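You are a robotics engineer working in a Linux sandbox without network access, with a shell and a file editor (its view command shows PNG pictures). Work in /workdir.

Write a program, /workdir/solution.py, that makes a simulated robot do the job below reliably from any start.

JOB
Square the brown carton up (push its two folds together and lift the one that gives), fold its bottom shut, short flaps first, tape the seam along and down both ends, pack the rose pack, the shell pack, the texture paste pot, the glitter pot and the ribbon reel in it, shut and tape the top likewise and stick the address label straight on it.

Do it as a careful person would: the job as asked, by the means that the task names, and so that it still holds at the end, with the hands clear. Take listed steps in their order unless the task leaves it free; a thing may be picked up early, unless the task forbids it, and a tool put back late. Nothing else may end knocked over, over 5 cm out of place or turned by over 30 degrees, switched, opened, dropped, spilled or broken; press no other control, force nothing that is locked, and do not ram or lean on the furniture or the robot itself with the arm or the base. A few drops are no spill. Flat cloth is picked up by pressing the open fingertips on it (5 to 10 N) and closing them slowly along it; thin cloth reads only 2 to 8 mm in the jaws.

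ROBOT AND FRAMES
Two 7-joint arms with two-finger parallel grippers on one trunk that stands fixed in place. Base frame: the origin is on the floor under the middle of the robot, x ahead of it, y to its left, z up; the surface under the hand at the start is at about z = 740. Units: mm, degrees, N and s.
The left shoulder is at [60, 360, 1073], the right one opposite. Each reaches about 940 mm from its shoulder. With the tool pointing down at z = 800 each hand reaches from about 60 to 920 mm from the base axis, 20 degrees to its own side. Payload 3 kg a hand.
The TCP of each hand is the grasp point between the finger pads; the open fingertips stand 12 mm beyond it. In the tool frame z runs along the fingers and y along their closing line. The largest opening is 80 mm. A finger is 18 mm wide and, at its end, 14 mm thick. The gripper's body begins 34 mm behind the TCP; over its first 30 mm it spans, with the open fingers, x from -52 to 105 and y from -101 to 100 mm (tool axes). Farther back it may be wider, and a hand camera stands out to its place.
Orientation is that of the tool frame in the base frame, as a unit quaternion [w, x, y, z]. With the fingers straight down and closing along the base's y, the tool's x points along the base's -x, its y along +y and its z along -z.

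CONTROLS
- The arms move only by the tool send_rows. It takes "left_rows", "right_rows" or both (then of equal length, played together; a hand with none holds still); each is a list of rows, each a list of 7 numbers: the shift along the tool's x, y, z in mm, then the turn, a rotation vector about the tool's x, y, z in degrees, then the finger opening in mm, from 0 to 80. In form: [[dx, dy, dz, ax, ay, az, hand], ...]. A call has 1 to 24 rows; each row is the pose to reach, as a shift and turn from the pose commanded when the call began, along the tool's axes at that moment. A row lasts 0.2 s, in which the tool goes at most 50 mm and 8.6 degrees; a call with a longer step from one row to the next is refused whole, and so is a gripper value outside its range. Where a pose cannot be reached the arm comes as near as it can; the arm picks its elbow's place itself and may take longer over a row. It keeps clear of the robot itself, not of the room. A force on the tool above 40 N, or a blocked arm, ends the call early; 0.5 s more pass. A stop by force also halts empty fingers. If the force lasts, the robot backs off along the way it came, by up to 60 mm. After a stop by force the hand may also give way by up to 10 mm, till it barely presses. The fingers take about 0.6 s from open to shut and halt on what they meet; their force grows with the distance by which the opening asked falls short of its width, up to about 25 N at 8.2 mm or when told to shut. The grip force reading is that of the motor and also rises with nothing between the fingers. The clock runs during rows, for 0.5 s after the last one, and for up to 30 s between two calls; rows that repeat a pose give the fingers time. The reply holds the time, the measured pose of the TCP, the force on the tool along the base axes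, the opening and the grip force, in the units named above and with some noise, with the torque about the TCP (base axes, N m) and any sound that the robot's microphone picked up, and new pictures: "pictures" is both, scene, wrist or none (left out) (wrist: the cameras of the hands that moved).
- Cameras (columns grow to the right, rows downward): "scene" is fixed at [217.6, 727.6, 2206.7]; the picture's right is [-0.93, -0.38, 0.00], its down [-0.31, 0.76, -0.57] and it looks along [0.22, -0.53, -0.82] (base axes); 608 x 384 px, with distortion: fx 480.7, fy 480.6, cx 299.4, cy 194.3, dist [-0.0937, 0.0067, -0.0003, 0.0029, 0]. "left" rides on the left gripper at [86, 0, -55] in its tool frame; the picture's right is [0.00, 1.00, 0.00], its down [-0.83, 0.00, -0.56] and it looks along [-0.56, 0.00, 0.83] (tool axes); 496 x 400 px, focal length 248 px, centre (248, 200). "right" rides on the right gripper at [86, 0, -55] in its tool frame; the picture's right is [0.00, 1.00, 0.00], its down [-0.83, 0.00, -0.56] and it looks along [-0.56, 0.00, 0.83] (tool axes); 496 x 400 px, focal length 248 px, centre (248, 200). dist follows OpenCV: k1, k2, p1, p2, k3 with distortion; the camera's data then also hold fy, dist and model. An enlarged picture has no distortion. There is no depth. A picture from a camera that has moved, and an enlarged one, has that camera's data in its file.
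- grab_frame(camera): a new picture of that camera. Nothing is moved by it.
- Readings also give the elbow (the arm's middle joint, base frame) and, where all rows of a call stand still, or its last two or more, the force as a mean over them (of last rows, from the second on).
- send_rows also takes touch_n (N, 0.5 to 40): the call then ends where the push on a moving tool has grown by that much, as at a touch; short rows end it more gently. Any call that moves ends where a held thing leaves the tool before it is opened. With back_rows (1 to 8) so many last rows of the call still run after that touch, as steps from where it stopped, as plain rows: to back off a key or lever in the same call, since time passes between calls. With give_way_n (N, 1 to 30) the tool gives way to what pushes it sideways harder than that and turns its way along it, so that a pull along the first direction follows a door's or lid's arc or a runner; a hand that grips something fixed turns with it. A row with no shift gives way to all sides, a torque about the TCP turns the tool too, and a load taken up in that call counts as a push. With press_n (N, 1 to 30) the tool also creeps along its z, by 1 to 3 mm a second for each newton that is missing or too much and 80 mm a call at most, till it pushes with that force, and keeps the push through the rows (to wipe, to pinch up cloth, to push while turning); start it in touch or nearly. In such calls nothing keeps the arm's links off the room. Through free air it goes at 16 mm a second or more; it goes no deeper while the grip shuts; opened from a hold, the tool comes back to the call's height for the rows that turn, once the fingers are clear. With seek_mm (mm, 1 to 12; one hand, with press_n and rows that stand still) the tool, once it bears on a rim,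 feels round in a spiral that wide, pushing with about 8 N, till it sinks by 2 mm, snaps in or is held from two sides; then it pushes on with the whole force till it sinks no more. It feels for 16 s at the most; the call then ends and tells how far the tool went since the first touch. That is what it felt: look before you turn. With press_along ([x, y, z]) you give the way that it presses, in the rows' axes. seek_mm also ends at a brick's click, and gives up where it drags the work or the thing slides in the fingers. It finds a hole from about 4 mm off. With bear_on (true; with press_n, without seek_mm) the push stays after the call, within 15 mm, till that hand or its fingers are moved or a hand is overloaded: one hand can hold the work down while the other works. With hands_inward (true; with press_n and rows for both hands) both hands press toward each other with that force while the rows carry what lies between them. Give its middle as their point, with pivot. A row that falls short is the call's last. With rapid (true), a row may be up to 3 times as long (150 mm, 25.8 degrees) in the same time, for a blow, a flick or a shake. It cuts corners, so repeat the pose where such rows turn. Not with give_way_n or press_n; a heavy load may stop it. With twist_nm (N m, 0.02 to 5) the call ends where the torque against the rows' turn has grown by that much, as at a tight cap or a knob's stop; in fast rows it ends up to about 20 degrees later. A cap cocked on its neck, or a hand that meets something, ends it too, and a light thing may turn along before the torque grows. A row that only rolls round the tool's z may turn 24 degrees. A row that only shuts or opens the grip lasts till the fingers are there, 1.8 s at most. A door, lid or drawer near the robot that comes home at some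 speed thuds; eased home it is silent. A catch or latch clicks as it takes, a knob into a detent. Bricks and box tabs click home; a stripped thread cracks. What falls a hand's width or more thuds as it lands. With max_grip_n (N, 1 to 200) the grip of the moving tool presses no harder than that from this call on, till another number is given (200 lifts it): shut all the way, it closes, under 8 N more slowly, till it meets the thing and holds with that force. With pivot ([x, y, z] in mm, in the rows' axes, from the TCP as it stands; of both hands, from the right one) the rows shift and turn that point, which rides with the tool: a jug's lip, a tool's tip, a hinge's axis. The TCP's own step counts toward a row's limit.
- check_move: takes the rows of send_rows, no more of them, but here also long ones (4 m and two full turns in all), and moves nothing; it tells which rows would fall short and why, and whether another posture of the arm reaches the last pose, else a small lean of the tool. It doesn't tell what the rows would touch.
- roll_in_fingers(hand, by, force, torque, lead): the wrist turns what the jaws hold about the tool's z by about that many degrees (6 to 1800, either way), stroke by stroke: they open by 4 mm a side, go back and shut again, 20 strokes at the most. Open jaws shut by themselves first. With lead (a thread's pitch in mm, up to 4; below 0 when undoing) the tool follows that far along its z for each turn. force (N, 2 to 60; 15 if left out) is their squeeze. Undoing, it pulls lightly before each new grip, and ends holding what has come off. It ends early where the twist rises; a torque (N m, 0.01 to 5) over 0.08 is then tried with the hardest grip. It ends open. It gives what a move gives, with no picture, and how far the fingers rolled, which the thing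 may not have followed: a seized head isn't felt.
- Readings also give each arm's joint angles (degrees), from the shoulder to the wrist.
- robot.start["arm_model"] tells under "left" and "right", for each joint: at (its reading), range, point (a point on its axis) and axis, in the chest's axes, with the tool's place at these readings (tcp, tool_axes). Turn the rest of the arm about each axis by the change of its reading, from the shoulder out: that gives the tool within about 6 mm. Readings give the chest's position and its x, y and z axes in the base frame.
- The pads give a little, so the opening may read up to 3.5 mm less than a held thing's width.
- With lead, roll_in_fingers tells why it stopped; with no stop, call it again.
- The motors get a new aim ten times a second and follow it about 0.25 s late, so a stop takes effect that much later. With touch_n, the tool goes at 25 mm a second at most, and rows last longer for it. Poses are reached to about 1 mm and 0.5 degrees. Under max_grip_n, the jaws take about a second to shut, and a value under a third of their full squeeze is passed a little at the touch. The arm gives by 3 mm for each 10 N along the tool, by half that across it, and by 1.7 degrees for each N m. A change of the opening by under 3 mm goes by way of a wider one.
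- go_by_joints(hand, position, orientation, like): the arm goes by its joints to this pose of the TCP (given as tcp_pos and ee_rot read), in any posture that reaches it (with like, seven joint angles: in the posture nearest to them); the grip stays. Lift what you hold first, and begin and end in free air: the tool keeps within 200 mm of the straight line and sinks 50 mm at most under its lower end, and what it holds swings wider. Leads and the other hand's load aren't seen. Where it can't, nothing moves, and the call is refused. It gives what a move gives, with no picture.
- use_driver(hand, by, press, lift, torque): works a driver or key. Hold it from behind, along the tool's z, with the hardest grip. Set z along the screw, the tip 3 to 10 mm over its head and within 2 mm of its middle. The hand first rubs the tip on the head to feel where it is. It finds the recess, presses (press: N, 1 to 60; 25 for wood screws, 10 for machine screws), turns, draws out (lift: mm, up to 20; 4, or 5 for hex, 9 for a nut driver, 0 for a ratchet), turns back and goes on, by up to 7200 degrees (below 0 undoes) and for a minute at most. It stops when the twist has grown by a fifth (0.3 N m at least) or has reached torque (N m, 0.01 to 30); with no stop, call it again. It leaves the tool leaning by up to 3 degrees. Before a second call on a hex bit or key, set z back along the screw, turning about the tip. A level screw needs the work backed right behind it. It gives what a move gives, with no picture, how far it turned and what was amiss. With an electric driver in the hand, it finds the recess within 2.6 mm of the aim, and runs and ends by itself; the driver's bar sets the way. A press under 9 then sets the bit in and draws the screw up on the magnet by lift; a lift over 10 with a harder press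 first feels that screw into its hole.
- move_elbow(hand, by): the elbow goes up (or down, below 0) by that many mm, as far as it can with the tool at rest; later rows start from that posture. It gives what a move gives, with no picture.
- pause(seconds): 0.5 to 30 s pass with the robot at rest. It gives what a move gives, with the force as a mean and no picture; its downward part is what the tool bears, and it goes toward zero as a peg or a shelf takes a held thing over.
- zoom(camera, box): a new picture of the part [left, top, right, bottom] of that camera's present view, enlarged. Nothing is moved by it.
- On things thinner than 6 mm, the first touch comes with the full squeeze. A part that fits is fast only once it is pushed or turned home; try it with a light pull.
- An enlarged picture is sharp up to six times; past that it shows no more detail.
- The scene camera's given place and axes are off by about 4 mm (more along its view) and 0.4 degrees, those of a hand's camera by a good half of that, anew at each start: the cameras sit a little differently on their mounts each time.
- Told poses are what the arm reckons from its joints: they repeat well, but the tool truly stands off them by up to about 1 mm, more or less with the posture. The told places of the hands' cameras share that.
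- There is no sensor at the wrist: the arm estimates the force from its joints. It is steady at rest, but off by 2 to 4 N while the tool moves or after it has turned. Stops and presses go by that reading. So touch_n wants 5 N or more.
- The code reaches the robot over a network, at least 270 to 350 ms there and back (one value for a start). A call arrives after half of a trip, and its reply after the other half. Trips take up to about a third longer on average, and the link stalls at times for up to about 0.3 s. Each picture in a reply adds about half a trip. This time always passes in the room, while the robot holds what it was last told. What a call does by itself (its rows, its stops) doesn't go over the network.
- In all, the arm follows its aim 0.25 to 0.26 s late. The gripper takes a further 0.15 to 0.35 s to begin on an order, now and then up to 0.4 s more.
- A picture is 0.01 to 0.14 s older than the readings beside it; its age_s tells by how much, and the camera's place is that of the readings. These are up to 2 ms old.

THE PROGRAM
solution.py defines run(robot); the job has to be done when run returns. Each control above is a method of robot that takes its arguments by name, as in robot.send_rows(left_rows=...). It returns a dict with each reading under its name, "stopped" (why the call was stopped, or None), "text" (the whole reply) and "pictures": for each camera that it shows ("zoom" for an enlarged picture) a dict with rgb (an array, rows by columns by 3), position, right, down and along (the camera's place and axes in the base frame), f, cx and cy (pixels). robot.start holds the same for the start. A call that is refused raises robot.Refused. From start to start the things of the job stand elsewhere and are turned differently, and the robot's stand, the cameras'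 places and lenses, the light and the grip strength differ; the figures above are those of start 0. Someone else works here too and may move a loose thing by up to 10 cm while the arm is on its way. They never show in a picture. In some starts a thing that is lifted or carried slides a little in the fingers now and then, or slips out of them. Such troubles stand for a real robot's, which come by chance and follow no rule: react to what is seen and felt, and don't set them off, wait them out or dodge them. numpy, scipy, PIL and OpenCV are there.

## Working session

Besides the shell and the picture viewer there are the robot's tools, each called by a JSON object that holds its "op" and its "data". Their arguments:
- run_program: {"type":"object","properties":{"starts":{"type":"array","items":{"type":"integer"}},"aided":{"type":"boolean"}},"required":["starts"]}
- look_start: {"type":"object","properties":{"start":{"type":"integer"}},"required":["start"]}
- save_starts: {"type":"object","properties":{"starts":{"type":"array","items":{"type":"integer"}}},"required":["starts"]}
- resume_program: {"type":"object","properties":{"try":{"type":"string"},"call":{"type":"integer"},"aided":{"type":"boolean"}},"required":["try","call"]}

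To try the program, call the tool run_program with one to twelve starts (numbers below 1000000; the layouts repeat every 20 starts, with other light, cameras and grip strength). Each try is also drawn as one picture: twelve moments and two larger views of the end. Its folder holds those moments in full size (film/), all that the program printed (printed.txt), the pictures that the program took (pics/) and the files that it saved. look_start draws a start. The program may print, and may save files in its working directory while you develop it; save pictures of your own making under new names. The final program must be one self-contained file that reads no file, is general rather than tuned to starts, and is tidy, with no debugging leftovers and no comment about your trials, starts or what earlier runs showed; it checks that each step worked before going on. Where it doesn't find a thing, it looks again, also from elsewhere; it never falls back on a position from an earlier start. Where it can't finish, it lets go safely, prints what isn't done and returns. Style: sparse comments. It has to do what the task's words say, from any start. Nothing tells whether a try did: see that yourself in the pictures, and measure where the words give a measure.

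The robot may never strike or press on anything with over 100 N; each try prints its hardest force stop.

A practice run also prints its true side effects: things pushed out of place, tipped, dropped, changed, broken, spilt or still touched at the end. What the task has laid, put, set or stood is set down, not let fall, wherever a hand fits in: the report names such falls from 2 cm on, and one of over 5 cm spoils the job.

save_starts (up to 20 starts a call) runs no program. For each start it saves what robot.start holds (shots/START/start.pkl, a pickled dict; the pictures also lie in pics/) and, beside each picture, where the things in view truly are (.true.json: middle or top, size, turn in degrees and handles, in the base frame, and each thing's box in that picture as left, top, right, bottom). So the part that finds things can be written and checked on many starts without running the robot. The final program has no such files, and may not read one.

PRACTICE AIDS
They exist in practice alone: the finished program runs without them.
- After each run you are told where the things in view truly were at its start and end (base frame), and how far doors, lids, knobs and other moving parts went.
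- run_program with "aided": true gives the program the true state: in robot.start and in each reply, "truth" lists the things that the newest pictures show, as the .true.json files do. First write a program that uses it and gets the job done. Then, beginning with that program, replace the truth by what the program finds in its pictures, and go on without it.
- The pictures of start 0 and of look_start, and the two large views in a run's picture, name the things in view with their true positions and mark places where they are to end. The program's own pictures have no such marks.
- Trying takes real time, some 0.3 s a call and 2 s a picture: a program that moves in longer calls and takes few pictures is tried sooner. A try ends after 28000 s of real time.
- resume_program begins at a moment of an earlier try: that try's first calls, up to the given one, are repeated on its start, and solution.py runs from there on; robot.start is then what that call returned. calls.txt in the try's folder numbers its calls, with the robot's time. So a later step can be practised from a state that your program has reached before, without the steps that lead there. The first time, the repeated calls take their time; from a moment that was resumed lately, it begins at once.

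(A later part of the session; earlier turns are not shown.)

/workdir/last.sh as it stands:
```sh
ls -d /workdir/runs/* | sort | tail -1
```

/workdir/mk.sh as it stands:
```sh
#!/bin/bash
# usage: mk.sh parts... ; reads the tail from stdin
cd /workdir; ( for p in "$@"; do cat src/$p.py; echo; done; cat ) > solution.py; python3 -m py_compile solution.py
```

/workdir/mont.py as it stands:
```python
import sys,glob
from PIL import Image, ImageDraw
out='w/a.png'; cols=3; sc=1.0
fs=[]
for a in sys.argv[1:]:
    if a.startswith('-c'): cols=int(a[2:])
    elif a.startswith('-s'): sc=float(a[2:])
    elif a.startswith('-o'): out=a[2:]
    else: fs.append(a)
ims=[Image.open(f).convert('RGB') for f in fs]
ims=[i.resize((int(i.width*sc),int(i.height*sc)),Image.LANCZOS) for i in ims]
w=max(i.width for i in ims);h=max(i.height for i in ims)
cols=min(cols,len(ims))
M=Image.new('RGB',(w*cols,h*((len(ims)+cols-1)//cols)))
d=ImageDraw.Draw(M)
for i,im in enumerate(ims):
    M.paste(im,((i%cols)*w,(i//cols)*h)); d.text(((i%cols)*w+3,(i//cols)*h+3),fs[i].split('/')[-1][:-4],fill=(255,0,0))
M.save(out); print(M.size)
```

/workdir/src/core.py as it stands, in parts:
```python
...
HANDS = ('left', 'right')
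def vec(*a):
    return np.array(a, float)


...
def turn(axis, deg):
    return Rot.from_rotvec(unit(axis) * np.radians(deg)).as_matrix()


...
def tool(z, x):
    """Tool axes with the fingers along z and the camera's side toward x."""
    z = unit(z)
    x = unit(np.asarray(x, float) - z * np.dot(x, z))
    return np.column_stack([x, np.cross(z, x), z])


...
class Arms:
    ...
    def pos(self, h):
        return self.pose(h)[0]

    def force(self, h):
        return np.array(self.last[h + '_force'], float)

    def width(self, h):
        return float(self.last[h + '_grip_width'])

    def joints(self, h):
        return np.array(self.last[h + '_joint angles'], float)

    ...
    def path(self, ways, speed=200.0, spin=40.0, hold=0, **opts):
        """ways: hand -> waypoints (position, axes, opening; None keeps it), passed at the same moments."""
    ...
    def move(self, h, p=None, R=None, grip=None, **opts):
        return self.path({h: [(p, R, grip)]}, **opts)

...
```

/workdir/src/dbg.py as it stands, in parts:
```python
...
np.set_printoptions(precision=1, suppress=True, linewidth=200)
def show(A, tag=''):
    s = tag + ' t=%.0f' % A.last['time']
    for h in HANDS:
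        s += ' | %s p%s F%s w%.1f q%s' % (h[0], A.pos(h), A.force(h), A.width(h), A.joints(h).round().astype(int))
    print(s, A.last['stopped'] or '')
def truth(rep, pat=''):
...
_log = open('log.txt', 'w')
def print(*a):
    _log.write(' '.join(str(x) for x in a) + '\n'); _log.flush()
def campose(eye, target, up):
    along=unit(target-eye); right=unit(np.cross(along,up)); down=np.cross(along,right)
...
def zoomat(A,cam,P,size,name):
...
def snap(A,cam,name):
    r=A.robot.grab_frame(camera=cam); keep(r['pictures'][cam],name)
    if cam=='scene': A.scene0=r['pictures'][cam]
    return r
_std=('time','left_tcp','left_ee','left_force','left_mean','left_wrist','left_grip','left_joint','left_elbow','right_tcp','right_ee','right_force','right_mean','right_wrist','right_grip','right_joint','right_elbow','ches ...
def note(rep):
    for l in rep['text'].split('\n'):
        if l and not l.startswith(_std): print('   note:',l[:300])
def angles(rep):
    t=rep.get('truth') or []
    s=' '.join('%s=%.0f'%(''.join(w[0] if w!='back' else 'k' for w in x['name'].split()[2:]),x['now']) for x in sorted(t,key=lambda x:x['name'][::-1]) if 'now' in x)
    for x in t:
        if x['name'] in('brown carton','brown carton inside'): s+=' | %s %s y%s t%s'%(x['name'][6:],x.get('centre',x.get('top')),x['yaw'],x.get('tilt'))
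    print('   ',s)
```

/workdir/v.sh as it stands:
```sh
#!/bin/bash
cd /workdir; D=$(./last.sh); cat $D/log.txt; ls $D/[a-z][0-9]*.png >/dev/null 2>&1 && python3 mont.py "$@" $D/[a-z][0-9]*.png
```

{"op": "run_program", "data": {"starts": [7], "aided": true}}

```text
start 7: the program ran to its end; ended at 46 s after 22 calls; force stops 0; side effects: ck carton left is still touched; picture: runs/006_start7/film.png
truly, at the start (base frame, mm): brown carton middle [518.0, -141.0, 742.0], turned -89.0 degrees; rose pack middle [438.0, 238.0, 761.0], turned -85.0 degrees; brown carton inside top [474.0, -142.0, 813.0], turned -89.0 degrees; shell pack middle [448.0, 118.0, 759.0], turned -85.0 degrees; texture paste pot middle [526.0, 265.0, 766.0], turned -85.0 degrees; glitter pot middle [533.0, 185.0, 765.0], turned -85.0 degrees; ribbon reel middle [539.0, 105.0, 759.0], turned -85.0 degrees; address label middle [641.0, 83.0, 815.0], turned -66.0 degrees; order board middle [488.0, 181.0, 743.0], turned -85.0 degrees; brown carton left wall middle [518.0, -111.0, 748.0], turned to 2.0 degrees (shut 90.0, open 0.0); brown carton left top flap middle [601.0, -110.0, 748.0], turned to 0.0 degrees (shut 90.0, open 0.0); brown carton front top flap middle [605.0, -140.0, 742.0], turned to 0.0 degrees (shut 90.0, open 0.0); brown carton back wall middle [520.0, -281.0, 751.0], turned to 178.0 degrees (shut 90.0, open 0.0); brown carton back top flap middle [606.0, -280.0, 751.0], turned to 0.0 degrees (shut 90.0, open 0.0); label feeder middle [676.0, 99.0, 777.0], turned -66.0 degrees; brown carton left bottom flap middle [436.0, -112.0, 748.0], turned to 0.0 degrees (shut 90.0, open 0.0)
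truly, at the end (base frame, mm): brown carton middle [518.0, -118.0, 742.0], turned -89.0 degrees; rose pack middle [438.0, 238.0, 761.0], turned -85.0 degrees; shell pack middle [448.0, 118.0, 759.0], turned -85.0 degrees; texture paste pot middle [526.0, 265.0, 766.0], turned -85.0 degrees; glitter pot middle [533.0, 185.0, 765.0], turned -85.0 degrees; ribbon reel middle [539.0, 106.0, 759.0], turned -86.0 degrees; address label middle [641.0, 83.0, 815.0], turned -66.0 degrees; brown carton left wall middle [518.0, -88.0, 748.0], turned to 2.0 degrees (shut 90.0, open 0.0); brown carton left bottom flap middle [435.0, -89.0, 748.0], turned to 0.0 degrees (shut 90.0, open 0.0); brown carton left top flap middle [600.0, -87.0, 748.0], turned to 0.0 degrees (shut 90.0, open 0.0); brown carton front bottom flap middle [432.0, -119.0, 742.0], turned to 0.0 degrees (shut 90.0, open 0.0); brown carton front top flap middle [604.0, -117.0, 742.0], turned to 0.0 degrees (shut 90.0, open 0.0); brown carton right wall middle [520.0, -288.0, 744.0], turned to 2.0 degrees (shut 90.0, open 0.0); brown carton back wall middle [520.0, -258.0, 751.0], turned to 178.0 degrees (shut 90.0, open 0.0); brown carton right top flap middle [602.0, -287.0, 744.0], turned to -0.0 degrees (shut 90.0, open 0.0); brown carton right bottom flap middle [438.0, -289.0, 744.0], turned to -0.0 degrees (shut 90.0, open 0.0)
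truly, parts that move: brown carton left wall turns from 90 (shut) to 0 (open) degrees: 2 at the start, 2 to 2 on the way, 2 at the end; brown carton left top flap turns from 90 (shut) to 0 (open) degrees: 0 at the start, 0 to 0 on the way, 0 at the end; brown carton front top flap turns from 90 (shut) to 0 (open) degrees: 0 at the start, 0 to 0 on the way, 0 at the end; brown carton back wall turns from 90 (shut) to 0 (open) degrees: 178 at the start, 178 to 178 on the way, 178 at the end; brown carton back top flap turns from 90 (shut) to 0 (open) degrees: 0 at the start, 0 to 0 on the way, 0 at the end; brown carton left bottom flap turns from 90 (shut) to 0 (open) degrees: 0 at the start, 0 to 0 on the way, 0 at the end; brown carton right wall turns from 90 (shut) to 0 (open) degrees: 2 at the start, 2 to 2 on the way, 2 at the end; brown carton right top flap turns from 90 (shut) to 0 (open) degrees: -0 at the start, -0 to -0 on the way, -0 at the end
```

```bash
cd /workdir; ./v.sh -c3 -s0.8
```

```text
 t=4 | l p[515.8 -23.7 787.7] F[ 3.4 -1.4  4. ] w0.0 q[ 18  35  21 123  22  12 -75] | r p[ 522.4 -402.9  784. ] F[ 0.1 -1.5  0.4] w0.0 q[   0   21   -4  143    6   16 -101] 
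   note: stopped in row 8 (left hand): the force on the tool changed by as much as was asked; the commanded pose now lies on the row's line, as far along as the tool got
stopped in row 8 (left hand): the force on the tool changed by as much as was asked; the commanded pose now lies on the row's line, as far along as the tool got
 t=6 | l p[515.5 -23.3 758.6] F[ 0.4 -0.7  2.8] w0.0 q[ 19  40  21 122  21  10 -76] | r p[ 522.2 -403.   783.8] F[-0.1  0.6 -2.4] w0.0 q[   0   21   -4  143    6   16 -101] stopped in row 8 (left hand): the force on the tool changed by as much as was asked; the commanded pose now lies on the row's line, as far along as the tool got
   note: stopped in row 8 (right hand): the force on the tool changed by as much as was asked; the commanded pose now lies on the row's line, as far along as the tool got
stopped in row 8 (right hand): the force on the tool changed by as much as was asked; the commanded pose now lies on the row's line, as far along as the tool got
 t=10 | l p[515.5 -23.2 760.7] F[ 0.  -1.4  0.7] w0.0 q[ 18  39  21 122  21  10 -76] | r p[ 521.9 -403.2  752.3] F[-1.2 -1.   3.6] w0.0 q[  -1   27   -3  141    7   12 -101] stopped in row 8 (right hand): the force on the tool changed by as much as was asked; the commanded pose now lies on the row's line, as far along as the tool got
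    kw=178 lw=2 rw=2 lbf=0 rbf=-0 fbf=0 ltf=0 rtf=-0 | carton [518.0, -141.0, 742.0] y-89.0 t0 | carton inside [474.0, -142.0, 813.0] y-89.0 tNone
   note: stopped in row 14 (right hand): the force on the tool changed by as much as was asked; the commanded pose now lies on the row's line, as far along as the tool got
stopped in row 14 (right hand): the force on the tool changed by as much as was asked; the commanded pose now lies on the row's line, as far along as the tool got
 t=15 | l p[516.2 -22.4 761.6] F[ 0.1 -0.8  1.7] w0.0 q[ 18  39  21 122  21  10 -76] | r p[ 521.4 -367.3  753.8] F[-0.6  0.  -1.9] w0.0 q[  3  26  -3 142   6  12 -97] stopped in row 14 (right hand): the force on the tool changed by as much as was asked; the commanded pose now lies on the row's line, as far along as the tool got
    kw=178 lw=2 rw=2 lbf=0 rbf=-0 fbf=0 ltf=0 rtf=-0 | carton [518.0, -118.0, 742.0] y-89.0 t0 | carton inside [473.0, -118.0, 813.0] y-89.0 tNone
None
 t=18 | l p[516.1 -22.1 761.5] F[-0.2 -0.4  1.7] w0.0 q[ 18  39  21 122  21  10 -76] | r p[ 520.8 -363.3  783.4] F[-2.1  0.8 -1.5] w0.0 q[  4  21  -4 144   5  15 -95] 
    kw=178 lw=2 rw=2 lbf=0 rbf=-0 fbf=0 ltf=0 rtf=-0 | carton [518.0, -118.0, 742.0] y-89.0 t0 | carton inside [473.0, -118.0, 813.0] y-89.0 tNone
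None
 t=20 | l p[516.2 -22.2 761.5] F[0.2 0.  1.3] w0.0 q[ 18  39  21 122  21  10 -76] | r p[ 521.3 -349.8  815.6] F[-1.3  0.2 -1.3] w0.0 q[  6  16  -4 144   4  20 -92] 
    kw=178 lw=2 rw=2 lbf=0 rbf=-0 fbf=0 ltf=0 rtf=-0 | carton [518.0, -118.0, 742.0] y-89.0 t0 | carton inside [473.0, -118.0, 813.0] y-89.0 tNone
None
 t=23 | l p[516.2 -22.1 761.4] F[0.  0.2 1.6] w0.0 q[ 18  39  21 122  21  10 -76] | r p[ 520.3 -318.4  851.1] F[-0.1 -1.  -0.1] w0.0 q[  9  10  -4 145   2  25 -87] 
    kw=178 lw=2 rw=2 lbf=0 rbf=-0 fbf=0 ltf=0 ftf=0 | carton [518.0, -118.0, 742.0] y-89.0 t0 | carton inside [473.0, -118.0, 813.0] y-89.0 tNone
None
 t=26 | l p[516.2 -22.2 761.4] F[-0.2  0.5  1.6] w0.0 q[ 18  39  21 122  21  10 -76] | r p[ 520.  -275.7  872.6] F[-0.7  0.5 -0.5] w0.0 q[ 12   7  -2 144   1  28 -81] 
    kw=178 lw=2 rw=2 kbf=0 lbf=0 fbf=0 ltf=0 ftf=0 | carton [518.0, -118.0, 742.0] y-89.0 t0 | carton inside [473.0, -118.0, 813.0] y-89.0 tNone
None
 t=29 | l p[516.2 -22.2 761.4] F[-0.1  1.   1.2] w0.0 q[ 18  39  21 122  21  10 -76] | r p[ 519.2 -228.4  878.6] F[1.1 0.2 0.2] w0.0 q[ 16   8   0 142   0  30 -75] 
    kw=178 lw=2 rw=2 kbf=0 lbf=0 fbf=0 ltf=0 ftf=0 | carton [518.0, -118.0, 742.0] y-89.0 t0 | carton inside [473.0, -118.0, 813.0] y-89.0 tNone
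 t=34 | l p[516.2 -22.2 761.4] F[-0.3  0.4  1.4] w0.0 q[ 18  39  21 122  21  10 -76] | r p[ 520.8 -328.7  878.4] F[-0.3  0.6 -1.1] w0.0 q[  8   6  -4 145   1  29 -88] 
    kw=178 lw=2 rw=2 lbf=0 fbf=0 ltf=0 rtf=-0 ftf=0 | carton [518.0, -118.0, 742.0] y-89.0 t0 | carton inside [474.0, -118.0, 813.0] y-89.0 tNone
    kw=178 lw=2 rw=2 lbf=0 fbf=0 ltf=0 rtf=-0 ftf=0 | carton [518.0, -118.0, 742.0] y-89.0 t0 | carton inside [474.0, -118.0, 813.0] y-89.0 tNone
(1458, 921)
```

View /workdir/w/a.png

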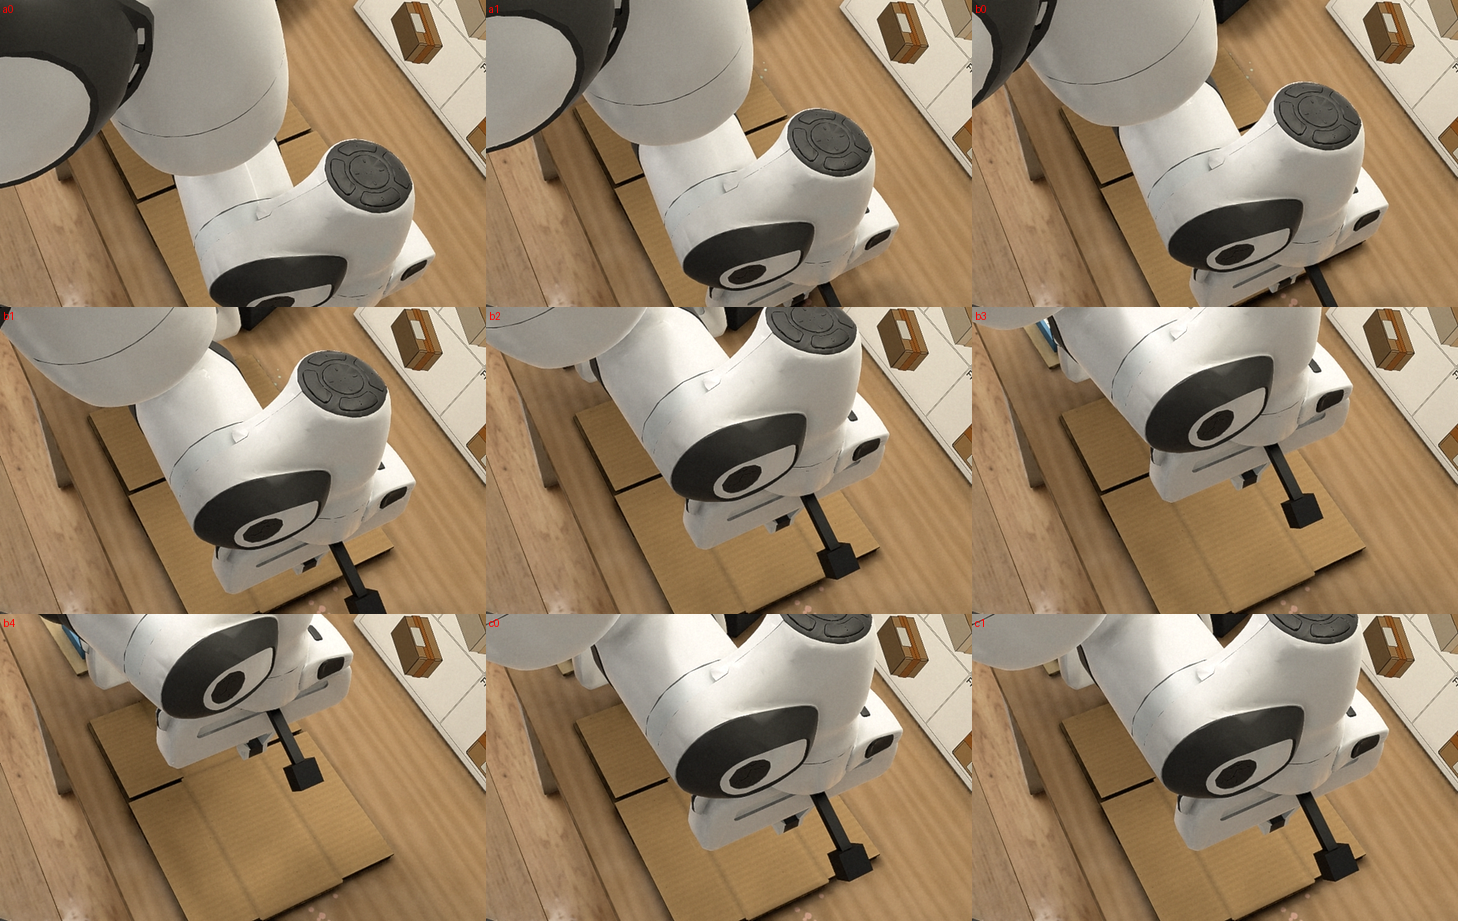

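```bash
cd /workdir; python3 - <<'E'
s=open('src/dbg.py').read()
s=s.replace("print(s, A.last['stopped'] or '')","print(s)")
s=s.replace("def show(A, tag=''):","def show(A, tag='', hands=HANDS, q=False):").replace("    for h in HANDS:\n        s += ' | %s p%s F%s w%.1f q%s' % (h[0], A.pos(h), A.force(h), A.width(h), A.joints(h).round().astype(int))","    for h in hands:\n        s += ' | %s p%s F%s w%.1f' % (h[0], A.pos(h), A.force(h), A.width(h))\n        if q: s += ' q%s' % A.joints(h).round().astype(int)")
s=s.replace("print('   note:',l[:300])","print('   note:',l.replace('the force on the tool changed by as much as was asked','touch').replace(\"; the commanded pose now lies on the row's line, as far along as the tool got\",'')[:300])")
s=s.replace("_log.write(' '.join(str(x) for x in a) + '\\n')","import re; _log.write(re.sub(r'(?<=\\S)  +',' ',' '.join(str(x) for x in a)).replace('[ ','[') + '\\n')")
open('src/dbg.py','w').write(s)
E
./mk.sh core dbg <<'E'
def run(robot):
    A=Arms(robot); A.scene0=robot.start['pictures']['scene']
    c=vec(497,-281,740); e1=turn(Z,-84)@X; up=np.cross(Z,e1)
    RL=tool(-Z*np.cos(0.7)+e1*np.sin(0.7),-e1)
    RL=tool(-Z*np.cos(0.4)+e1*np.sin(0.4),-e1)
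    RR=tool(-Z*np.cos(0.17)-e1*np.sin(0.17),e1)
    pl=c-e1*120+Z*17; pr=c+e1*262+Z*14
    A.path({'left':[(pl+Z*150,RL,0),(pl+Z*15,RL,0)],'right':[(pr+Z*150,RR,0),(pr+Z*15,RR,0)]}); show(A,q=1)
    A.move('left',pl-Z*10,touch_n=5,speed=25); show(A)
    A.move('left',A.pos('left')+Z*1)
    A.move('right',pr-Z*10,touch_n=5,speed=25); show(A)
    A.move('right',A.pos('right')+Z*1)
    A.move('right',A.pos('right')-e1*40,touch_n=6,speed=15); show(A)
    p0=A.pos('right'); 
    A.move('right',p0-e1*3,speed=15,hold=2); show(A)
    angles(zoomat(A,'scene',c+e1*50+Z*50,350,'a1'))
    for k,th in enumerate((5,15,30,50,70,90,105)):
        t=np.radians(th)
        A.move('right',p0+e1*(140*(np.cos(t)-1)-4)+Z*(140*np.sin(t)-th/9),speed=50,hold=2); show(A)
        angles(zoomat(A,'scene',c+e1*50+Z*50,350,'b%d'%k))
    A.move('right',A.pos('right')+e1*130,speed=50,hold=2); show(A)
    angles(zoomat(A,'scene',c+e1*50+Z*50,350,'c0'))
    robot.pause(seconds=10)
    angles(robot.grab_frame(camera='scene'))
E
```

```text
(no output)
```

{"op": "run_program", "data": {"starts": [5], "aided": true}}

```text
start 5: the program ran to its end; ended at 50 s after 26 calls; force stops 1, the hardest at 45 N; side effects: ck carton left is still touched; picture: runs/007_start5/film.png
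truly, at the start (base frame, mm): rose pack middle [539.0, 110.0, 761.0], turned 93.0 degrees; brown carton inside top [452.0, -285.0, 813.0], turned -84.0 degrees; shell pack middle [532.0, 230.0, 759.0], turned 93.0 degrees; texture paste pot middle [450.0, 86.0, 766.0], turned 93.0 degrees; glitter pot middle [446.0, 166.0, 765.0], turned 93.0 degrees; ribbon reel middle [441.0, 246.0, 759.0], turned 93.0 degrees; address label middle [682.0, 38.0, 815.0], turned -81.0 degrees; brown carton back top flap middle [596.0, -412.0, 751.0], turned to 0.0 degrees (shut 90.0, open 0.0); brown carton back wall middle [510.0, -420.0, 751.0], turned to 178.0 degrees (shut 90.0, open 0.0); label feeder middle [720.0, 44.0, 777.0], turned -81.0 degrees; brown carton back bottom flap middle [424.0, -428.0, 751.0], turned to 0.0 degrees (shut 90.0, open 0.0); brown carton front top flap middle [583.0, -272.0, 742.0], turned to 0.0 degrees (shut 90.0, open 0.0); brown carton left top flap middle [576.0, -243.0, 748.0], turned to 0.0 degrees (shut 90.0, open 0.0); brown carton left wall middle [494.0, -251.0, 748.0], turned to 2.0 degrees (shut 90.0, open 0.0); teal tape gun middle [597.0, -630.0, 769.0], turned -9.0 degrees; brown carton front bottom flap middle [411.0, -289.0, 742.0], turned to 0.0 degrees (shut 90.0, open 0.0)
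truly, at the end (base frame, mm): rose pack middle [539.0, 110.0, 761.0], turned 93.0 degrees; brown carton inside top [452.0, -246.0, 813.0], turned -84.0 degrees; shell pack middle [532.0, 230.0, 759.0], turned 93.0 degrees; texture paste pot middle [450.0, 86.0, 766.0], turned 93.0 degrees; address label middle [682.0, 38.0, 815.0], turned -81.0 degrees; brown carton left wall middle [493.0, -211.0, 748.0], turned to 2.0 degrees (shut 90.0, open 0.0); brown carton left top flap middle [575.0, -203.0, 748.0], turned to 0.0 degrees (shut 90.0, open 0.0); brown carton left bottom flap middle [411.0, -219.0, 748.0], turned to 0.0 degrees (shut 90.0, open 0.0); brown carton front top flap middle [582.0, -233.0, 742.0], turned to 0.0 degrees (shut 90.0, open 0.0); brown carton front bottom flap middle [410.0, -250.0, 742.0], turned to 0.0 degrees (shut 90.0, open 0.0); brown carton right wall middle [513.0, -411.0, 744.0], turned to 2.0 degrees (shut 90.0, open 0.0); brown carton back wall middle [510.0, -381.0, 751.0], turned to 178.0 degrees (shut 90.0, open 0.0); brown carton right bottom flap middle [430.0, -419.0, 744.0], turned to 0.2 degrees (shut 90.0, open 0.0); brown carton right top flap middle [595.0, -403.0, 744.0], turned to 0.2 degrees (shut 90.0, open 0.0); brown carton back bottom flap middle [424.0, -389.0, 750.0], turned to 0.2 degrees (shut 90.0, open 0.0); brown carton back top flap middle [596.0, -372.0, 750.0], turned to 0.3 degrees (shut 90.0, open 0.0)
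truly, parts that move: brown carton back top flap turns from 90 (shut) to 0 (open) degrees: 0 at the start, 0 to 0.3 on the way, 0.3 at the end; brown carton back wall turns from 90 (shut) to 0 (open) degrees: 178 at the start, 178 to 178 on the way, 178 at the end; brown carton back bottom flap turns from 90 (shut) to 0 (open) degrees: 0 at the start, 0 to 0.3 on the way, 0.2 at the end; brown carton front top flap turns from 90 (shut) to 0 (open) degrees: 0 at the start, 0 to 0 on the way, 0 at the end; brown carton left top flap turns from 90 (shut) to 0 (open) degrees: 0 at the start, 0 to 0 on the way, 0 at the end; brown carton left wall turns from 90 (shut) to 0 (open) degrees: 2 at the start, 2 to 2.1 on the way, 2 at the end; brown carton front bottom flap turns from 90 (shut) to 0 (open) degrees: 0 at the start, 0 to 0 on the way, 0 at the end; brown carton left bottom flap turns from 90 (shut) to 0 (open) degrees: 0 at the start, 0 to 0 on the way, 0 at the end
```

```bash
cd /workdir; ./v.sh -c3 -s0.7
```

```text
 t=4 | l p[484.5 -162. 772.7] F[-1. 3.4 -1. ] w0.0 q[26 47 23 110 -6 9 -38] | r p[524.5 -542.2 770. ] F[-0.2 0.5 -1.4] w0.0 q[-21 28 -1 132 21 27 -137]
   note: stopped in row 5 (left hand): touch
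 t=6 | l p[484.7 -161.7 754.9] F[-2.6 1.6 5.2] w0.0 | r p[523.7 -541.9 769.4] F[0.1 -0.2 -1.9] w0.0
   note: stopped in row 5 (right hand): touch
 t=9 | l p[484.5 -161.9 755.7] F[-0.1 -0.7 1.8] w0.0 | r p[524.1 -541.4 754. ] F[-0.3 -1.1 3.3] w0.0
   note: stopped in row 10 (right hand): touch
 t=13 | l p[484.9 -160.9 756.3] F[0.7 -0.8 1.2] w0.0 | r p[521.5 -519.6 755.1] F[-0.1 -1.8 0.5] w0.0
 t=14 | l p[484.7 -160.5 756.4] F[0.1 0.8 1.5] w0.0 | r p[521.7 -518.1 754.9] F[-0.1 -5. 0. ] w0.0
    kw=178 lw=2 kbf=0 lbf=0 fbf=0 ktf=0 ltf=0 ftf=0 | carton [496.0, -268.0, 742.0] y-84.0 t0 | carton inside [452.0, -273.0, 813.0] y-84.0 tNone
 t=17 | l p[484.8 -160. 756.5] F[-0.9 3. 3.2] w0.0 | r p[521. -517.4 767.2] F[-0.8 -5.1 -2. ] w0.0
    kw=178 lw=2 kbf=0 lbf=0 fbf=0 ktf=0 ltf=0 ftf=0 | carton [496.0, -268.0, 745.0] y-84.0 t2 | carton inside [451.0, -270.0, 817.0] y-84.0 tNone
 t=19 | l p[485.2 -159.2 756.9] F[-1.1 3.7 3.2] w0.0 | r p[520.8 -514.2 791. ] F[-1.1 -6.8 -1. ] w0.0
    kw=178 lw=2 kbf=0 lbf=0 fbf=0 ktf=0 ltf=0 ftf=0 | carton [496.0, -266.0, 752.0] y-84.0 t6 | carton inside [451.0, -263.0, 824.0] y-84.0 tNone
 t=22 | l p[485.6 -157.3 757.8] F[-1.9 10. 5.1] w0.0 | r p[519.8 -503.3 824.6] F[-0.4 -14.3 2.2] w0.0
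    kw=178 lw=2 kbf=0 lbf=0 fbf=0 ktf=0 ltf=0 ftf=0 | carton [496.0, -260.0, 762.0] y-84.0 t12 | carton inside [450.0, -250.0, 833.0] y-84.0 tNone
 t=25 | l p[487.4 -153. 761. ] F[-2.8 22.1 14.1] w0.0 | r p[518.3 -479.3 864.8] F[1.2 -32.1 9.1] w0.0
    kw=178 lw=2 kbf=0 lbf=0 fbf=0 ktf=0 ltf=0 ftf=0 | carton inside [449.0, -226.0, 842.0] y-84.0 tNone
   note: stops so far: 1, the hardest at 45 N
   note: stopped in row 2 (right hand): the force on the tool passed its limit at 45 N (the readings are from after the stop); the commanded pose is now the measured one
 t=27 | l p[487.2 -152.8 762.2] F[-1.2 -0.6 6.4] w0.0 | r p[518.9 -476.1 866.8] F[-2. -0.5 1.2] w12.6
    kw=178 lw=2 kbf=0 lbf=0 fbf=0 ktf=0 ltf=0 ftf=0 | carton inside [452.0, -246.0, 813.0] y-84.0 tNone
   note: stops so far: 1, the hardest at 45 N
 t=31 | l p[487.3 -152.7 762.2] F[0.8 -3.2 3.8] w0.0 | r p[506.5 -377.7 885. ] F[-0.7 -0.3 -1. ] w0.0
    kw=178 lw=2 kbf=0 lbf=0 fbf=0 ktf=0 ltf=0 ftf=0 | carton inside [452.0, -246.0, 813.0] y-84.0 tNone
   note: stops so far: 1, the hardest at 45 N
 t=34 | l p[487.3 -152.6 762.2] F[1.1 -2.5 3.5] w0.0 | r p[501.7 -341.8 878.5] F[1.3 -0.4 1.5] w0.0
    kw=178 lw=2 kbf=0 lbf=0 fbf=0 ktf=0 ltf=0 ftf=0 | carton inside [452.0, -246.0, 813.0] y-84.0 tNone
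   note: stops so far: 1, the hardest at 45 N
 t=38 | l p[487.3 -152.4 762.2] F[0.1 -2.6 3.8] w0.0 | r p[514.9 -472.6 877.7] F[-0.4 2.3 0. ] w0.0
    kw=178 lw=2 kbf=0 lbf=0 fbf=0 ktf=0 ltf=0 ftf=0 | carton inside [452.0, -246.0, 813.0] y-84.0 tNone
    kw=178 lw=2 kbf=0 lbf=0 fbf=0 ktf=0 ltf=0 ftf=0 | carton inside [452.0, -246.0, 813.0] y-84.0 tNone
(1275, 804)
```

View /workdir/w/a.png

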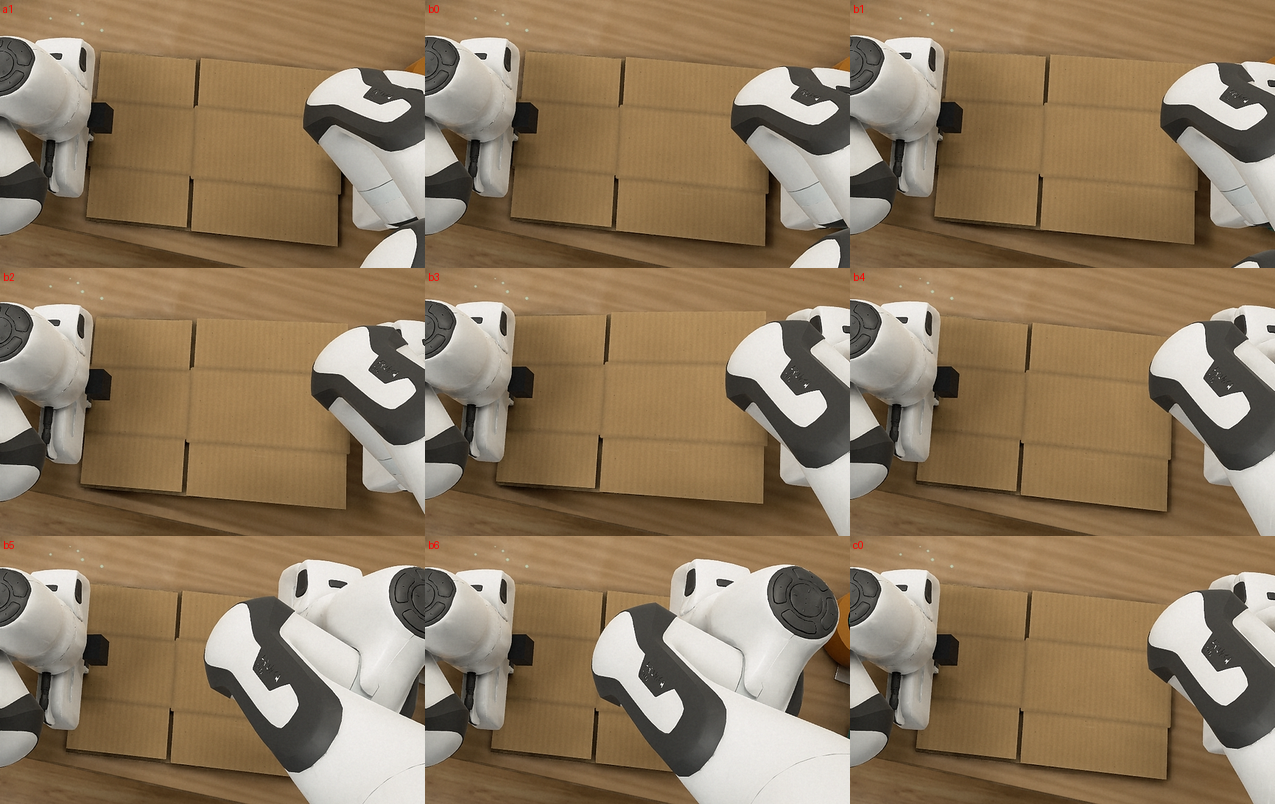

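```bash
cd /workdir; cat >> src/dbg.py <<'E'
def T(rep,name):
    for x in rep.get('truth') or []:
        if x['name']==name or x['name']=='brown carton '+name: return x
def wall(rep):
    for n in ('left wall','right wall'):
        if T(rep,n): return T(rep,n)['now']
    if T(rep,'back wall'): return 180-T(rep,'back wall')['now']
E
./mk.sh core dbg <<'E'
def run(robot):
    A=Arms(robot); A.scene0=robot.start['pictures']['scene']
    c=vec(497,-281,740); e1=turn(Z,-84)@X; up=np.cross(Z,e1)
    for tl,tr in ((0,0),(4,-6),(0,-15),(8,10)):
        a,b=np.radians([tl,tr])
        RL=tool(-Z*np.cos(a)+e1*np.sin(a),-e1)
        RR=tool(-Z*np.cos(b)-e1*np.sin(b),e1)
        pl=c-e1*115+Z*14; pr=c+e1*258+Z*14
        A.path({'left':[(pl+Z*40,RL,0),(pl+Z*8,RL,0)],'right':[(pr+Z*40,RR,0),(pr+Z*8,RR,0)]}); show(A,q=1)
        A.move('left',pl-Z*10,touch_n=7,speed=15); 
        A.move('left',A.pos('left')+Z*0.3)
        A.move('right',pr-Z*10,touch_n=7,speed=15); 
        A.move('right',A.pos('right')+Z*(5 if tr==10 else 1))
        A.move('right',A.pos('right')-e1*40,touch_n=7,speed=15); show(A)
        for k in range(6):
            A.move('right',A.aim['right'][0]-e1*2.5+Z*0.5,speed=15,hold=2); show(A)
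            r=robot.grab_frame(camera='scene'); print(wall(r))
            if wall(r)>4 or np.linalg.norm(A.force('right'))>27: break
        if wall(r)>4: break
        c=np.array(T(r,'inside')['top'])+up*44.5; c[2]=740
    angles(zoomat(A,'scene',c+e1*50+Z*50,350,'a1'))
    snap(A,'left','a2');snap(A,'right','a3')
E
```

```text
(no output)
```

{"op": "run_program", "data": {"starts": [5], "aided": true}}

```text
start 5: the program ran to its end; ended at 90 s after 75 calls; force stops 1, the hardest at 40 N; side effects: ck carton is still touched; ck carton right is still touched; ck carton back is still touched; ck carton left is still touched; picture: runs/008_start5/film.png
truly, at the start (base frame, mm): rose pack middle [539.0, 110.0, 761.0], turned 93.0 degrees; brown carton inside top [452.0, -285.0, 813.0], turned -84.0 degrees; shell pack middle [532.0, 230.0, 759.0], turned 93.0 degrees; texture paste pot middle [450.0, 86.0, 766.0], turned 93.0 degrees; glitter pot middle [446.0, 166.0, 765.0], turned 93.0 degrees; ribbon reel middle [441.0, 246.0, 759.0], turned 93.0 degrees; address label middle [682.0, 38.0, 815.0], turned -81.0 degrees; brown carton back top flap middle [596.0, -412.0, 751.0], turned to 0.0 degrees (shut 90.0, open 0.0); brown carton back wall middle [510.0, -420.0, 751.0], turned to 178.0 degrees (shut 90.0, open 0.0); label feeder middle [720.0, 44.0, 777.0], turned -81.0 degrees; brown carton back bottom flap middle [424.0, -428.0, 751.0], turned to 0.0 degrees (shut 90.0, open 0.0); brown carton front top flap middle [583.0, -272.0, 742.0], turned to 0.0 degrees (shut 90.0, open 0.0); brown carton left top flap middle [576.0, -243.0, 748.0], turned to 0.0 degrees (shut 90.0, open 0.0); brown carton left wall middle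 [494.0, -251.0, 748.0], turned to 2.0 degrees (shut 90.0, open 0.0); teal tape gun middle [597.0, -630.0, 769.0], turned -9.0 degrees; brown carton front bottom flap middle [411.0, -289.0, 742.0], turned to 0.0 degrees (shut 90.0, open 0.0)
truly, at the end (base frame, mm): brown carton middle [491.0, -223.0, 742.0], turned -84.0 degrees; rose pack middle [539.0, 110.0, 761.0], turned 93.0 degrees; brown carton inside top [446.0, -228.0, 813.0], turned -84.0 degrees; texture paste pot middle [450.0, 86.0, 766.0], turned 93.0 degrees; address label middle [682.0, 38.0, 815.0], turned -81.0 degrees; brown carton left wall middle [487.0, -193.0, 750.0], turned to 3.7 degrees (shut 90.0, open 0.0); brown carton right wall middle [508.0, -392.0, 746.0], turned to 3.7 degrees (shut 90.0, open 0.0); brown carton back wall middle [505.0, -362.0, 755.0], turned to 176.3 degrees (shut 90.0, open 0.0); brown carton left top flap middle [570.0, -185.0, 750.0], turned to 0.0 degrees (shut 90.0, open 0.0); brown carton left bottom flap middle [405.0, -201.0, 750.0], turned to 0.1 degrees (shut 90.0, open 0.0); brown carton right bottom flap middle [426.0, -400.0, 746.0], turned to 0.1 degrees (shut 90.0, open 0.0); brown carton right top flap middle [590.0, -384.0, 747.0], turned to 0.5 degrees (shut 90.0, open 0.0); brown carton back bottom flap middle [419.0, -371.0, 754.0], turned to 0.2 degrees (shut 90.0, open 0.0); brown carton front top flap middle [576.0, -214.0, 742.0], turned to 0.4 degrees (shut 90.0, open 0.0); brown carton front bottom flap middle [405.0, -232.0, 742.0], turned to 0.2 degrees (shut 90.0, open 0.0); brown carton back top flap middle [590.0, -353.0, 755.0], turned to -0.1 degrees (shut 90.0, open 0.0)
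truly, parts that move: brown carton back top flap turns from 90 (shut) to 0 (open) degrees: 0 at the start, -0.1 to 0.1 on the way, -0.1 at the end; brown carton back wall turns from 90 (shut) to 0 (open) degrees: 178 at the start, 176.3 to 178 on the way, 176.3 at the end; brown carton back bottom flap turns from 90 (shut) to 0 (open) degrees: 0 at the start, 0 to 0.2 on the way, 0.2 at the end; brown carton front top flap turns from 90 (shut) to 0 (open) degrees: 0 at the start, 0 to 0.4 on the way, 0.4 at the end; brown carton left top flap turns from 90 (shut) to 0 (open) degrees: 0 at the start, 0 to 0.1 on the way, 0 at the end; brown carton left wall turns from 90 (shut) to 0 (open) degrees: 2 at the start, 2 to 3.7 on the way, 3.7 at the end; brown carton front bottom flap turns from 90 (shut) to 0 (open) degrees: 0 at the start, 0 to 0.2 on the way, 0.2 at the end; brown carton left bottom flap turns from 90 (shut) to 0 (open) degrees: 0 at the start, 0 to 0.1 on the way, 0.1 at the end
```

```bash
cd /workdir; ./v.sh -c3 -s0.9
```

```text
 t=4 | l p[485.4 -167.1 761.2] F[-0.1 0.6 0.2] w0.0 q[35 50 18 94 -22 40 -20] | r p[523.4 -538.3 761.7] F[1. -1.2 -1.3] w0.0 q[-24 28 3 136 -5 16 -114]
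   note: stopped in row 6 (left hand): touch
   note: stopped in row 5 (right hand): touch
   note: stopped in row 9 (right hand): touch
 t=12 | l p[485. -165.2 752.2] F[-0.3 1.3 -0.9] w0.0 | r p[521.5 -521.8 753.7] F[1.4 0.1 -1.4] w0.0
 t=14 | l p[485.1 -164.4 752.4] F[-0.9 3.9 -0.4] w0.0 | r p[520.7 -520.8 753.7] F[2. -3.5 -1.4] w0.0
2.0
 t=16 | l p[485.2 -163.8 752.2] F[-1.6 6.7 0.9] w0.0 | r p[520.8 -519.6 754.9] F[1.8 -7.1 -1.8] w0.0
2.0
 t=17 | l p[485.3 -162.4 752.2] F[-0.9 9.7 2.1] w0.0 | r p[520.9 -518.6 755.4] F[0.7 -12. -1.7] w0.0
2.0
 t=19 | l p[485.4 -161.4 752.2] F[-2.1 12.9 2.5] w0.0 | r p[521.4 -517.3 756.8] F[1.1 -15.3 -1.6] w0.0
2.0
 t=21 | l p[485.7 -160.5 752.2] F[-3.4 15. 2.9] w0.0 | r p[520.6 -516.3 757.2] F[1.3 -19.1 -1.7] w0.0
2.0
 t=23 | l p[485.8 -159.5 752.3] F[-3.7 16.6 4.5] w0.0 | r p[520.3 -515.2 757.5] F[1.7 -22.2 -1.6] w0.0
2.0
 t=25 | l p[483.2 -151.5 761.8] F[0.1 1. -0.7] w0.0 q[32 48 19 100 -22 32 -21] | r p[521.9 -522.1 761.5] F[-2.9 0. -0.5] w0.0 q[-14 27 -5 138 -13 13 -103]
   note: stops so far: 1, the hardest at 40 N
   note: stopped in row 5 (left hand): the force on the tool passed its limit at 40 N (the readings are from after the stop); the commanded pose is now the measured one
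   note: stops so far: 1, the hardest at 40 N
   note: stops so far: 1, the hardest at 40 N
   note: stopped in row 4 (right hand): touch
   note: stops so far: 1, the hardest at 40 N
   note: stops so far: 1, the hardest at 40 N
   note: stopped in row 8 (right hand): touch
 t=33 | l p[484. -149.2 752.7] F[0.2 0.8 -0.7] w0.0 | r p[519.8 -505.9 755.3] F[2.7 0.9 1.4] w0.0
   note: stops so far: 1, the hardest at 40 N
 t=35 | l p[484.2 -148.1 752.7] F[-0.7 2.1 0.3] w0.0 | r p[520.1 -504.8 755. ] F[3.1 -2.8 1.7] w0.0
2.0
   note: stops so far: 1, the hardest at 40 N
 t=36 | l p[484.3 -147.3 752.6] F[-0.1 4. 0.9] w0.0 | r p[519.4 -503.8 754.8] F[3.7 -6.2 0.6] w0.0
2.0
   note: stops so far: 1, the hardest at 40 N
 t=38 | l p[484. -146.3 752.6] F[-1.4 7.2 1.9] w0.0 | r p[519.3 -502.6 756.3] F[3.7 -8.9 0.5] w0.0
2.0
   note: stops so far: 1, the hardest at 40 N
 t=40 | l p[484. -145.6 752.7] F[-3. 9.6 3.7] w0.0 | r p[519. -501.7 756.5] F[3.9 -12.2 1. ] w0.0
2.0
   note: stops so far: 1, the hardest at 40 N
 t=42 | l p[484.3 -144.1 752.6] F[-3.3 12.7 3.7] w0.0 | r p[519. -500.2 756.9] F[3.5 -16.7 1.5] w0.0
2.0
   note: stops so far: 1, the hardest at 40 N
 t=44 | l p[484.5 -143.4 752.4] F[-3.2 14.7 4.3] w0.0 | r p[518.4 -499.4 757.6] F[4.2 -19.7 2. ] w0.0
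3.1
   note: stops so far: 1, the hardest at 40 N
 t=46 | l p[480.9 -136.3 761.7] F[0.2 0.6 -0.4] w0.0 q[33 46 18 101 -22 36 -20] | r p[520.9 -509.3 760.4] F[0.3 2.8 1. ] w0.0 q[5 29 -22 140 -25 9 -85]
   note: stops so far: 1, the hardest at 40 N
   note: stopped in row 6 (left hand): touch
   note: stops so far: 1, the hardest at 40 N
   note: stops so far: 1, the hardest at 40 N
   note: stopped in row 4 (right hand): touch
   note: stops so far: 1, the hardest at 40 N
   note: stops so far: 1, the hardest at 40 N
   note: stopped in row 9 (right hand): touch
 t=55 | l p[481.5 -135.7 752.2] F[-0.2 -0.5 -0.8] w0.0 | r p[519.2 -491.2 755.5] F[0.4 -0.3 1.1] w0.0
   note: stops so far: 1, the hardest at 40 N
 t=56 | l p[481.8 -135. 752.1] F[-0.9 2.4 -0.8] w0.0 | r p[518.3 -490.3 755.5] F[0.9 -4.1 1.6] w0.0
2.0
   note: stops so far: 1, the hardest at 40 N
 t=58 | l p[481.8 -134. 752.1] F[-2. 5.9 0.9] w0.0 | r p[518.2 -489.1 756.2] F[1.2 -8.2 1.1] w0.0
2.0
   note: stops so far: 1, the hardest at 40 N
 t=60 | l p[481.9 -133. 752.3] F[-1.8 8. 1.5] w0.0 | r p[517.8 -488.3 756. ] F[1.2 -11.5 1.4] w0.0
2.0
   note: stops so far: 1, the hardest at 40 N
 t=62 | l p[482.2 -131.9 752.3] F[-2.1 9.8 3.3] w0.0 | r p[517.4 -487.4 756.8] F[0.6 -15.7 1.3] w0.0
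2.0
   note: stops so far: 1, the hardest at 40 N
 t=64 | l p[482.4 -131. 752.3] F[-2.5 12.7 4.7] w0.0 | r p[517. -486. 757.7] F[0.7 -19.1 0.6] w0.0
2.0
   note: stops so far: 1, the hardest at 40 N
 t=66 | l p[482.4 -130. 752.2] F[-3.9 15.1 4.4] w0.0 | r p[516.5 -485. 758.1] F[1.5 -21.2 1. ] w0.0
2.0
   note: stops so far: 1, the hardest at 40 N
 t=68 | l p[478.8 -122.8 762.1] F[-1.6 -1.1 -1. ] w0.0 q[28 44 20 109 -22 24 -23] | r p[517.6 -493.9 762. ] F[0. -1.7 1.8] w0.0 q[-36 28 16 137 4 21 -121]
   note: stops so far: 1, the hardest at 40 N
   note: stopped in row 5 (left hand): touch
   note: stops so far: 1, the hardest at 40 N
   note: stops so far: 1, the hardest at 40 N
   note: stopped in row 5 (right hand): touch
   note: stops so far: 1, the hardest at 40 N
   note: stops so far: 1, the hardest at 40 N
   note: stopped in row 8 (right hand): touch
 t=76 | l p[479.1 -119.5 753.3] F[1.3 2.2 -0.1] w0.0 | r p[516.4 -478.9 759.4] F[0.5 -0.6 -0.9] w0.0
   note: stops so far: 1, the hardest at 40 N
 t=78 | l p[479.1 -118.7 753.2] F[1.5 4.9 0.6] w0.0 | r p[516.3 -478. 759.1] F[0.4 -2.8 -1. ] w0.0
2.0
   note: stops so far: 1, the hardest at 40 N
 t=80 | l p[479.2 -117.6 753.2] F[-0.1 8.1 1.5] w0.0 | r p[516.3 -476.7 759.9] F[0.6 -6. -0.7] w0.0
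2.0
   note: stops so far: 1, the hardest at 40 N
 t=82 | l p[479.4 -116.7 753.3] F[-1.3 11.6 2.3] w0.0 | r p[516. -475.5 761. ] F[0.8 -9.8 -0.4] w0.0
2.1
   note: stops so far: 1, the hardest at 40 N
 t=84 | l p[479.7 -115.7 753.2] F[-1.5 12.3 3.3] w0.0 | r p[515.7 -474.5 761.8] F[1.5 -12.8 0.1] w0.0
3.0
   note: stops so far: 1, the hardest at 40 N
 t=86 | l p[479.5 -114.9 753.3] F[-1.8 13.9 4. ] w0.0 | r p[516.3 -473.4 762.6] F[1.8 -15.9 0.3] w0.0
3.3
   note: stops so far: 1, the hardest at 40 N
 t=87 | l p[479.7 -113.8 753.2] F[-1.5 16.1 5.4] w0.0 | r p[515.6 -472.3 763.3] F[2. -19.1 0.4] w0.0
3.7
    kw=176 lw=4 kbf=0 lbf=0 fbf=0 ktf=-0 ltf=0 ftf=0 | carton inside [446.0, -228.0, 813.0] y-84.0 tNone
(1641, 360)
```

View /workdir/w/a.png

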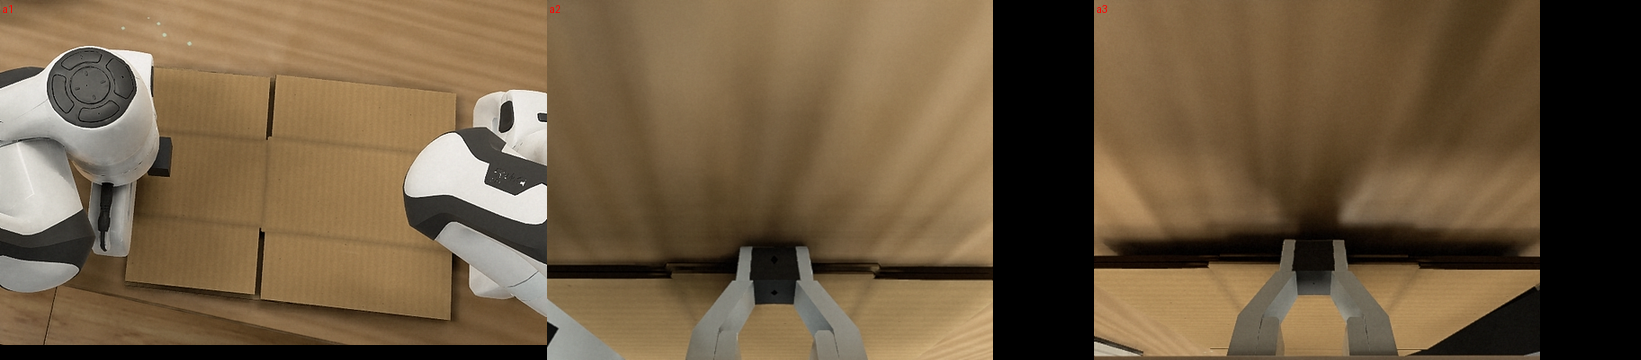

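```bash
cd /workdir; sed -i "s/_std=('time',/_std=('time','stops so far',/; s/        if l and not l.startswith(_std):/        if l and not l.startswith(_std) and 'by as much as was asked' not in l:/" src/dbg.py
./mk.sh core dbg <<'E'
def run(robot):
    A=Arms(robot); A.scene0=robot.start['pictures']['scene']
    c=vec(497,-281,740); e1=turn(Z,-84)@X; up=np.cross(Z,e1)
    def RL(t): a=np.radians(t); return tool(-Z*np.cos(a)+e1*np.sin(a),-e1)
    def RR(t): a=np.radians(t); return tool(-Z*np.cos(a)-e1*np.sin(a),e1)
    pl=c-e1*115+Z*14; pr=c+e1*258+Z*14
    A.path({'left':[(pl+Z*40,RL(8),0),(pl+Z*8,RL(8),0)],'right':[(pr+Z*40,RR(10),0),(pr+Z*5,RR(10),0)]})
    A.move('left',pl-Z*6,touch_n=7,speed=12); 
    A.move('left',A.pos('left')+Z*0.3)
    A.move('right',A.pos('right')-e1*40,touch_n=7,speed=15); show(A)
    p0=A.pos('right'); pl=A.pos('left')
    A.move('right',p0-e1*14,speed=15,hold=2); show(A)
    for k,(th,pre) in enumerate(((3,14),(7,12),(12,8),(25,4),(45,4),(70,4),(88,4))):
        t=np.radians(th)
        A.path({'right':[(p0+e1*(140*(np.cos(t)-1)-pre)+Z*(140*np.sin(t)-th/9),RR(10+th/6))],'left':[(pl+Z*th/50,RL(8+max(0,th-12)*0.15))]},speed=30,hold=2); show(A)
        angles(robot.grab_frame(camera='scene'))
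    angles(zoomat(A,'scene',c+e1*50+Z*50,350,'a0'))
    A.move('right',A.pos('right')+e1*130,speed=50,hold=2); show(A)
    angles(zoomat(A,'scene',c+e1*50+Z*50,350,'c0'))
    robot.pause(seconds=10)
    angles(robot.grab_frame(camera='scene'))
E
```

```text
(no output)
```

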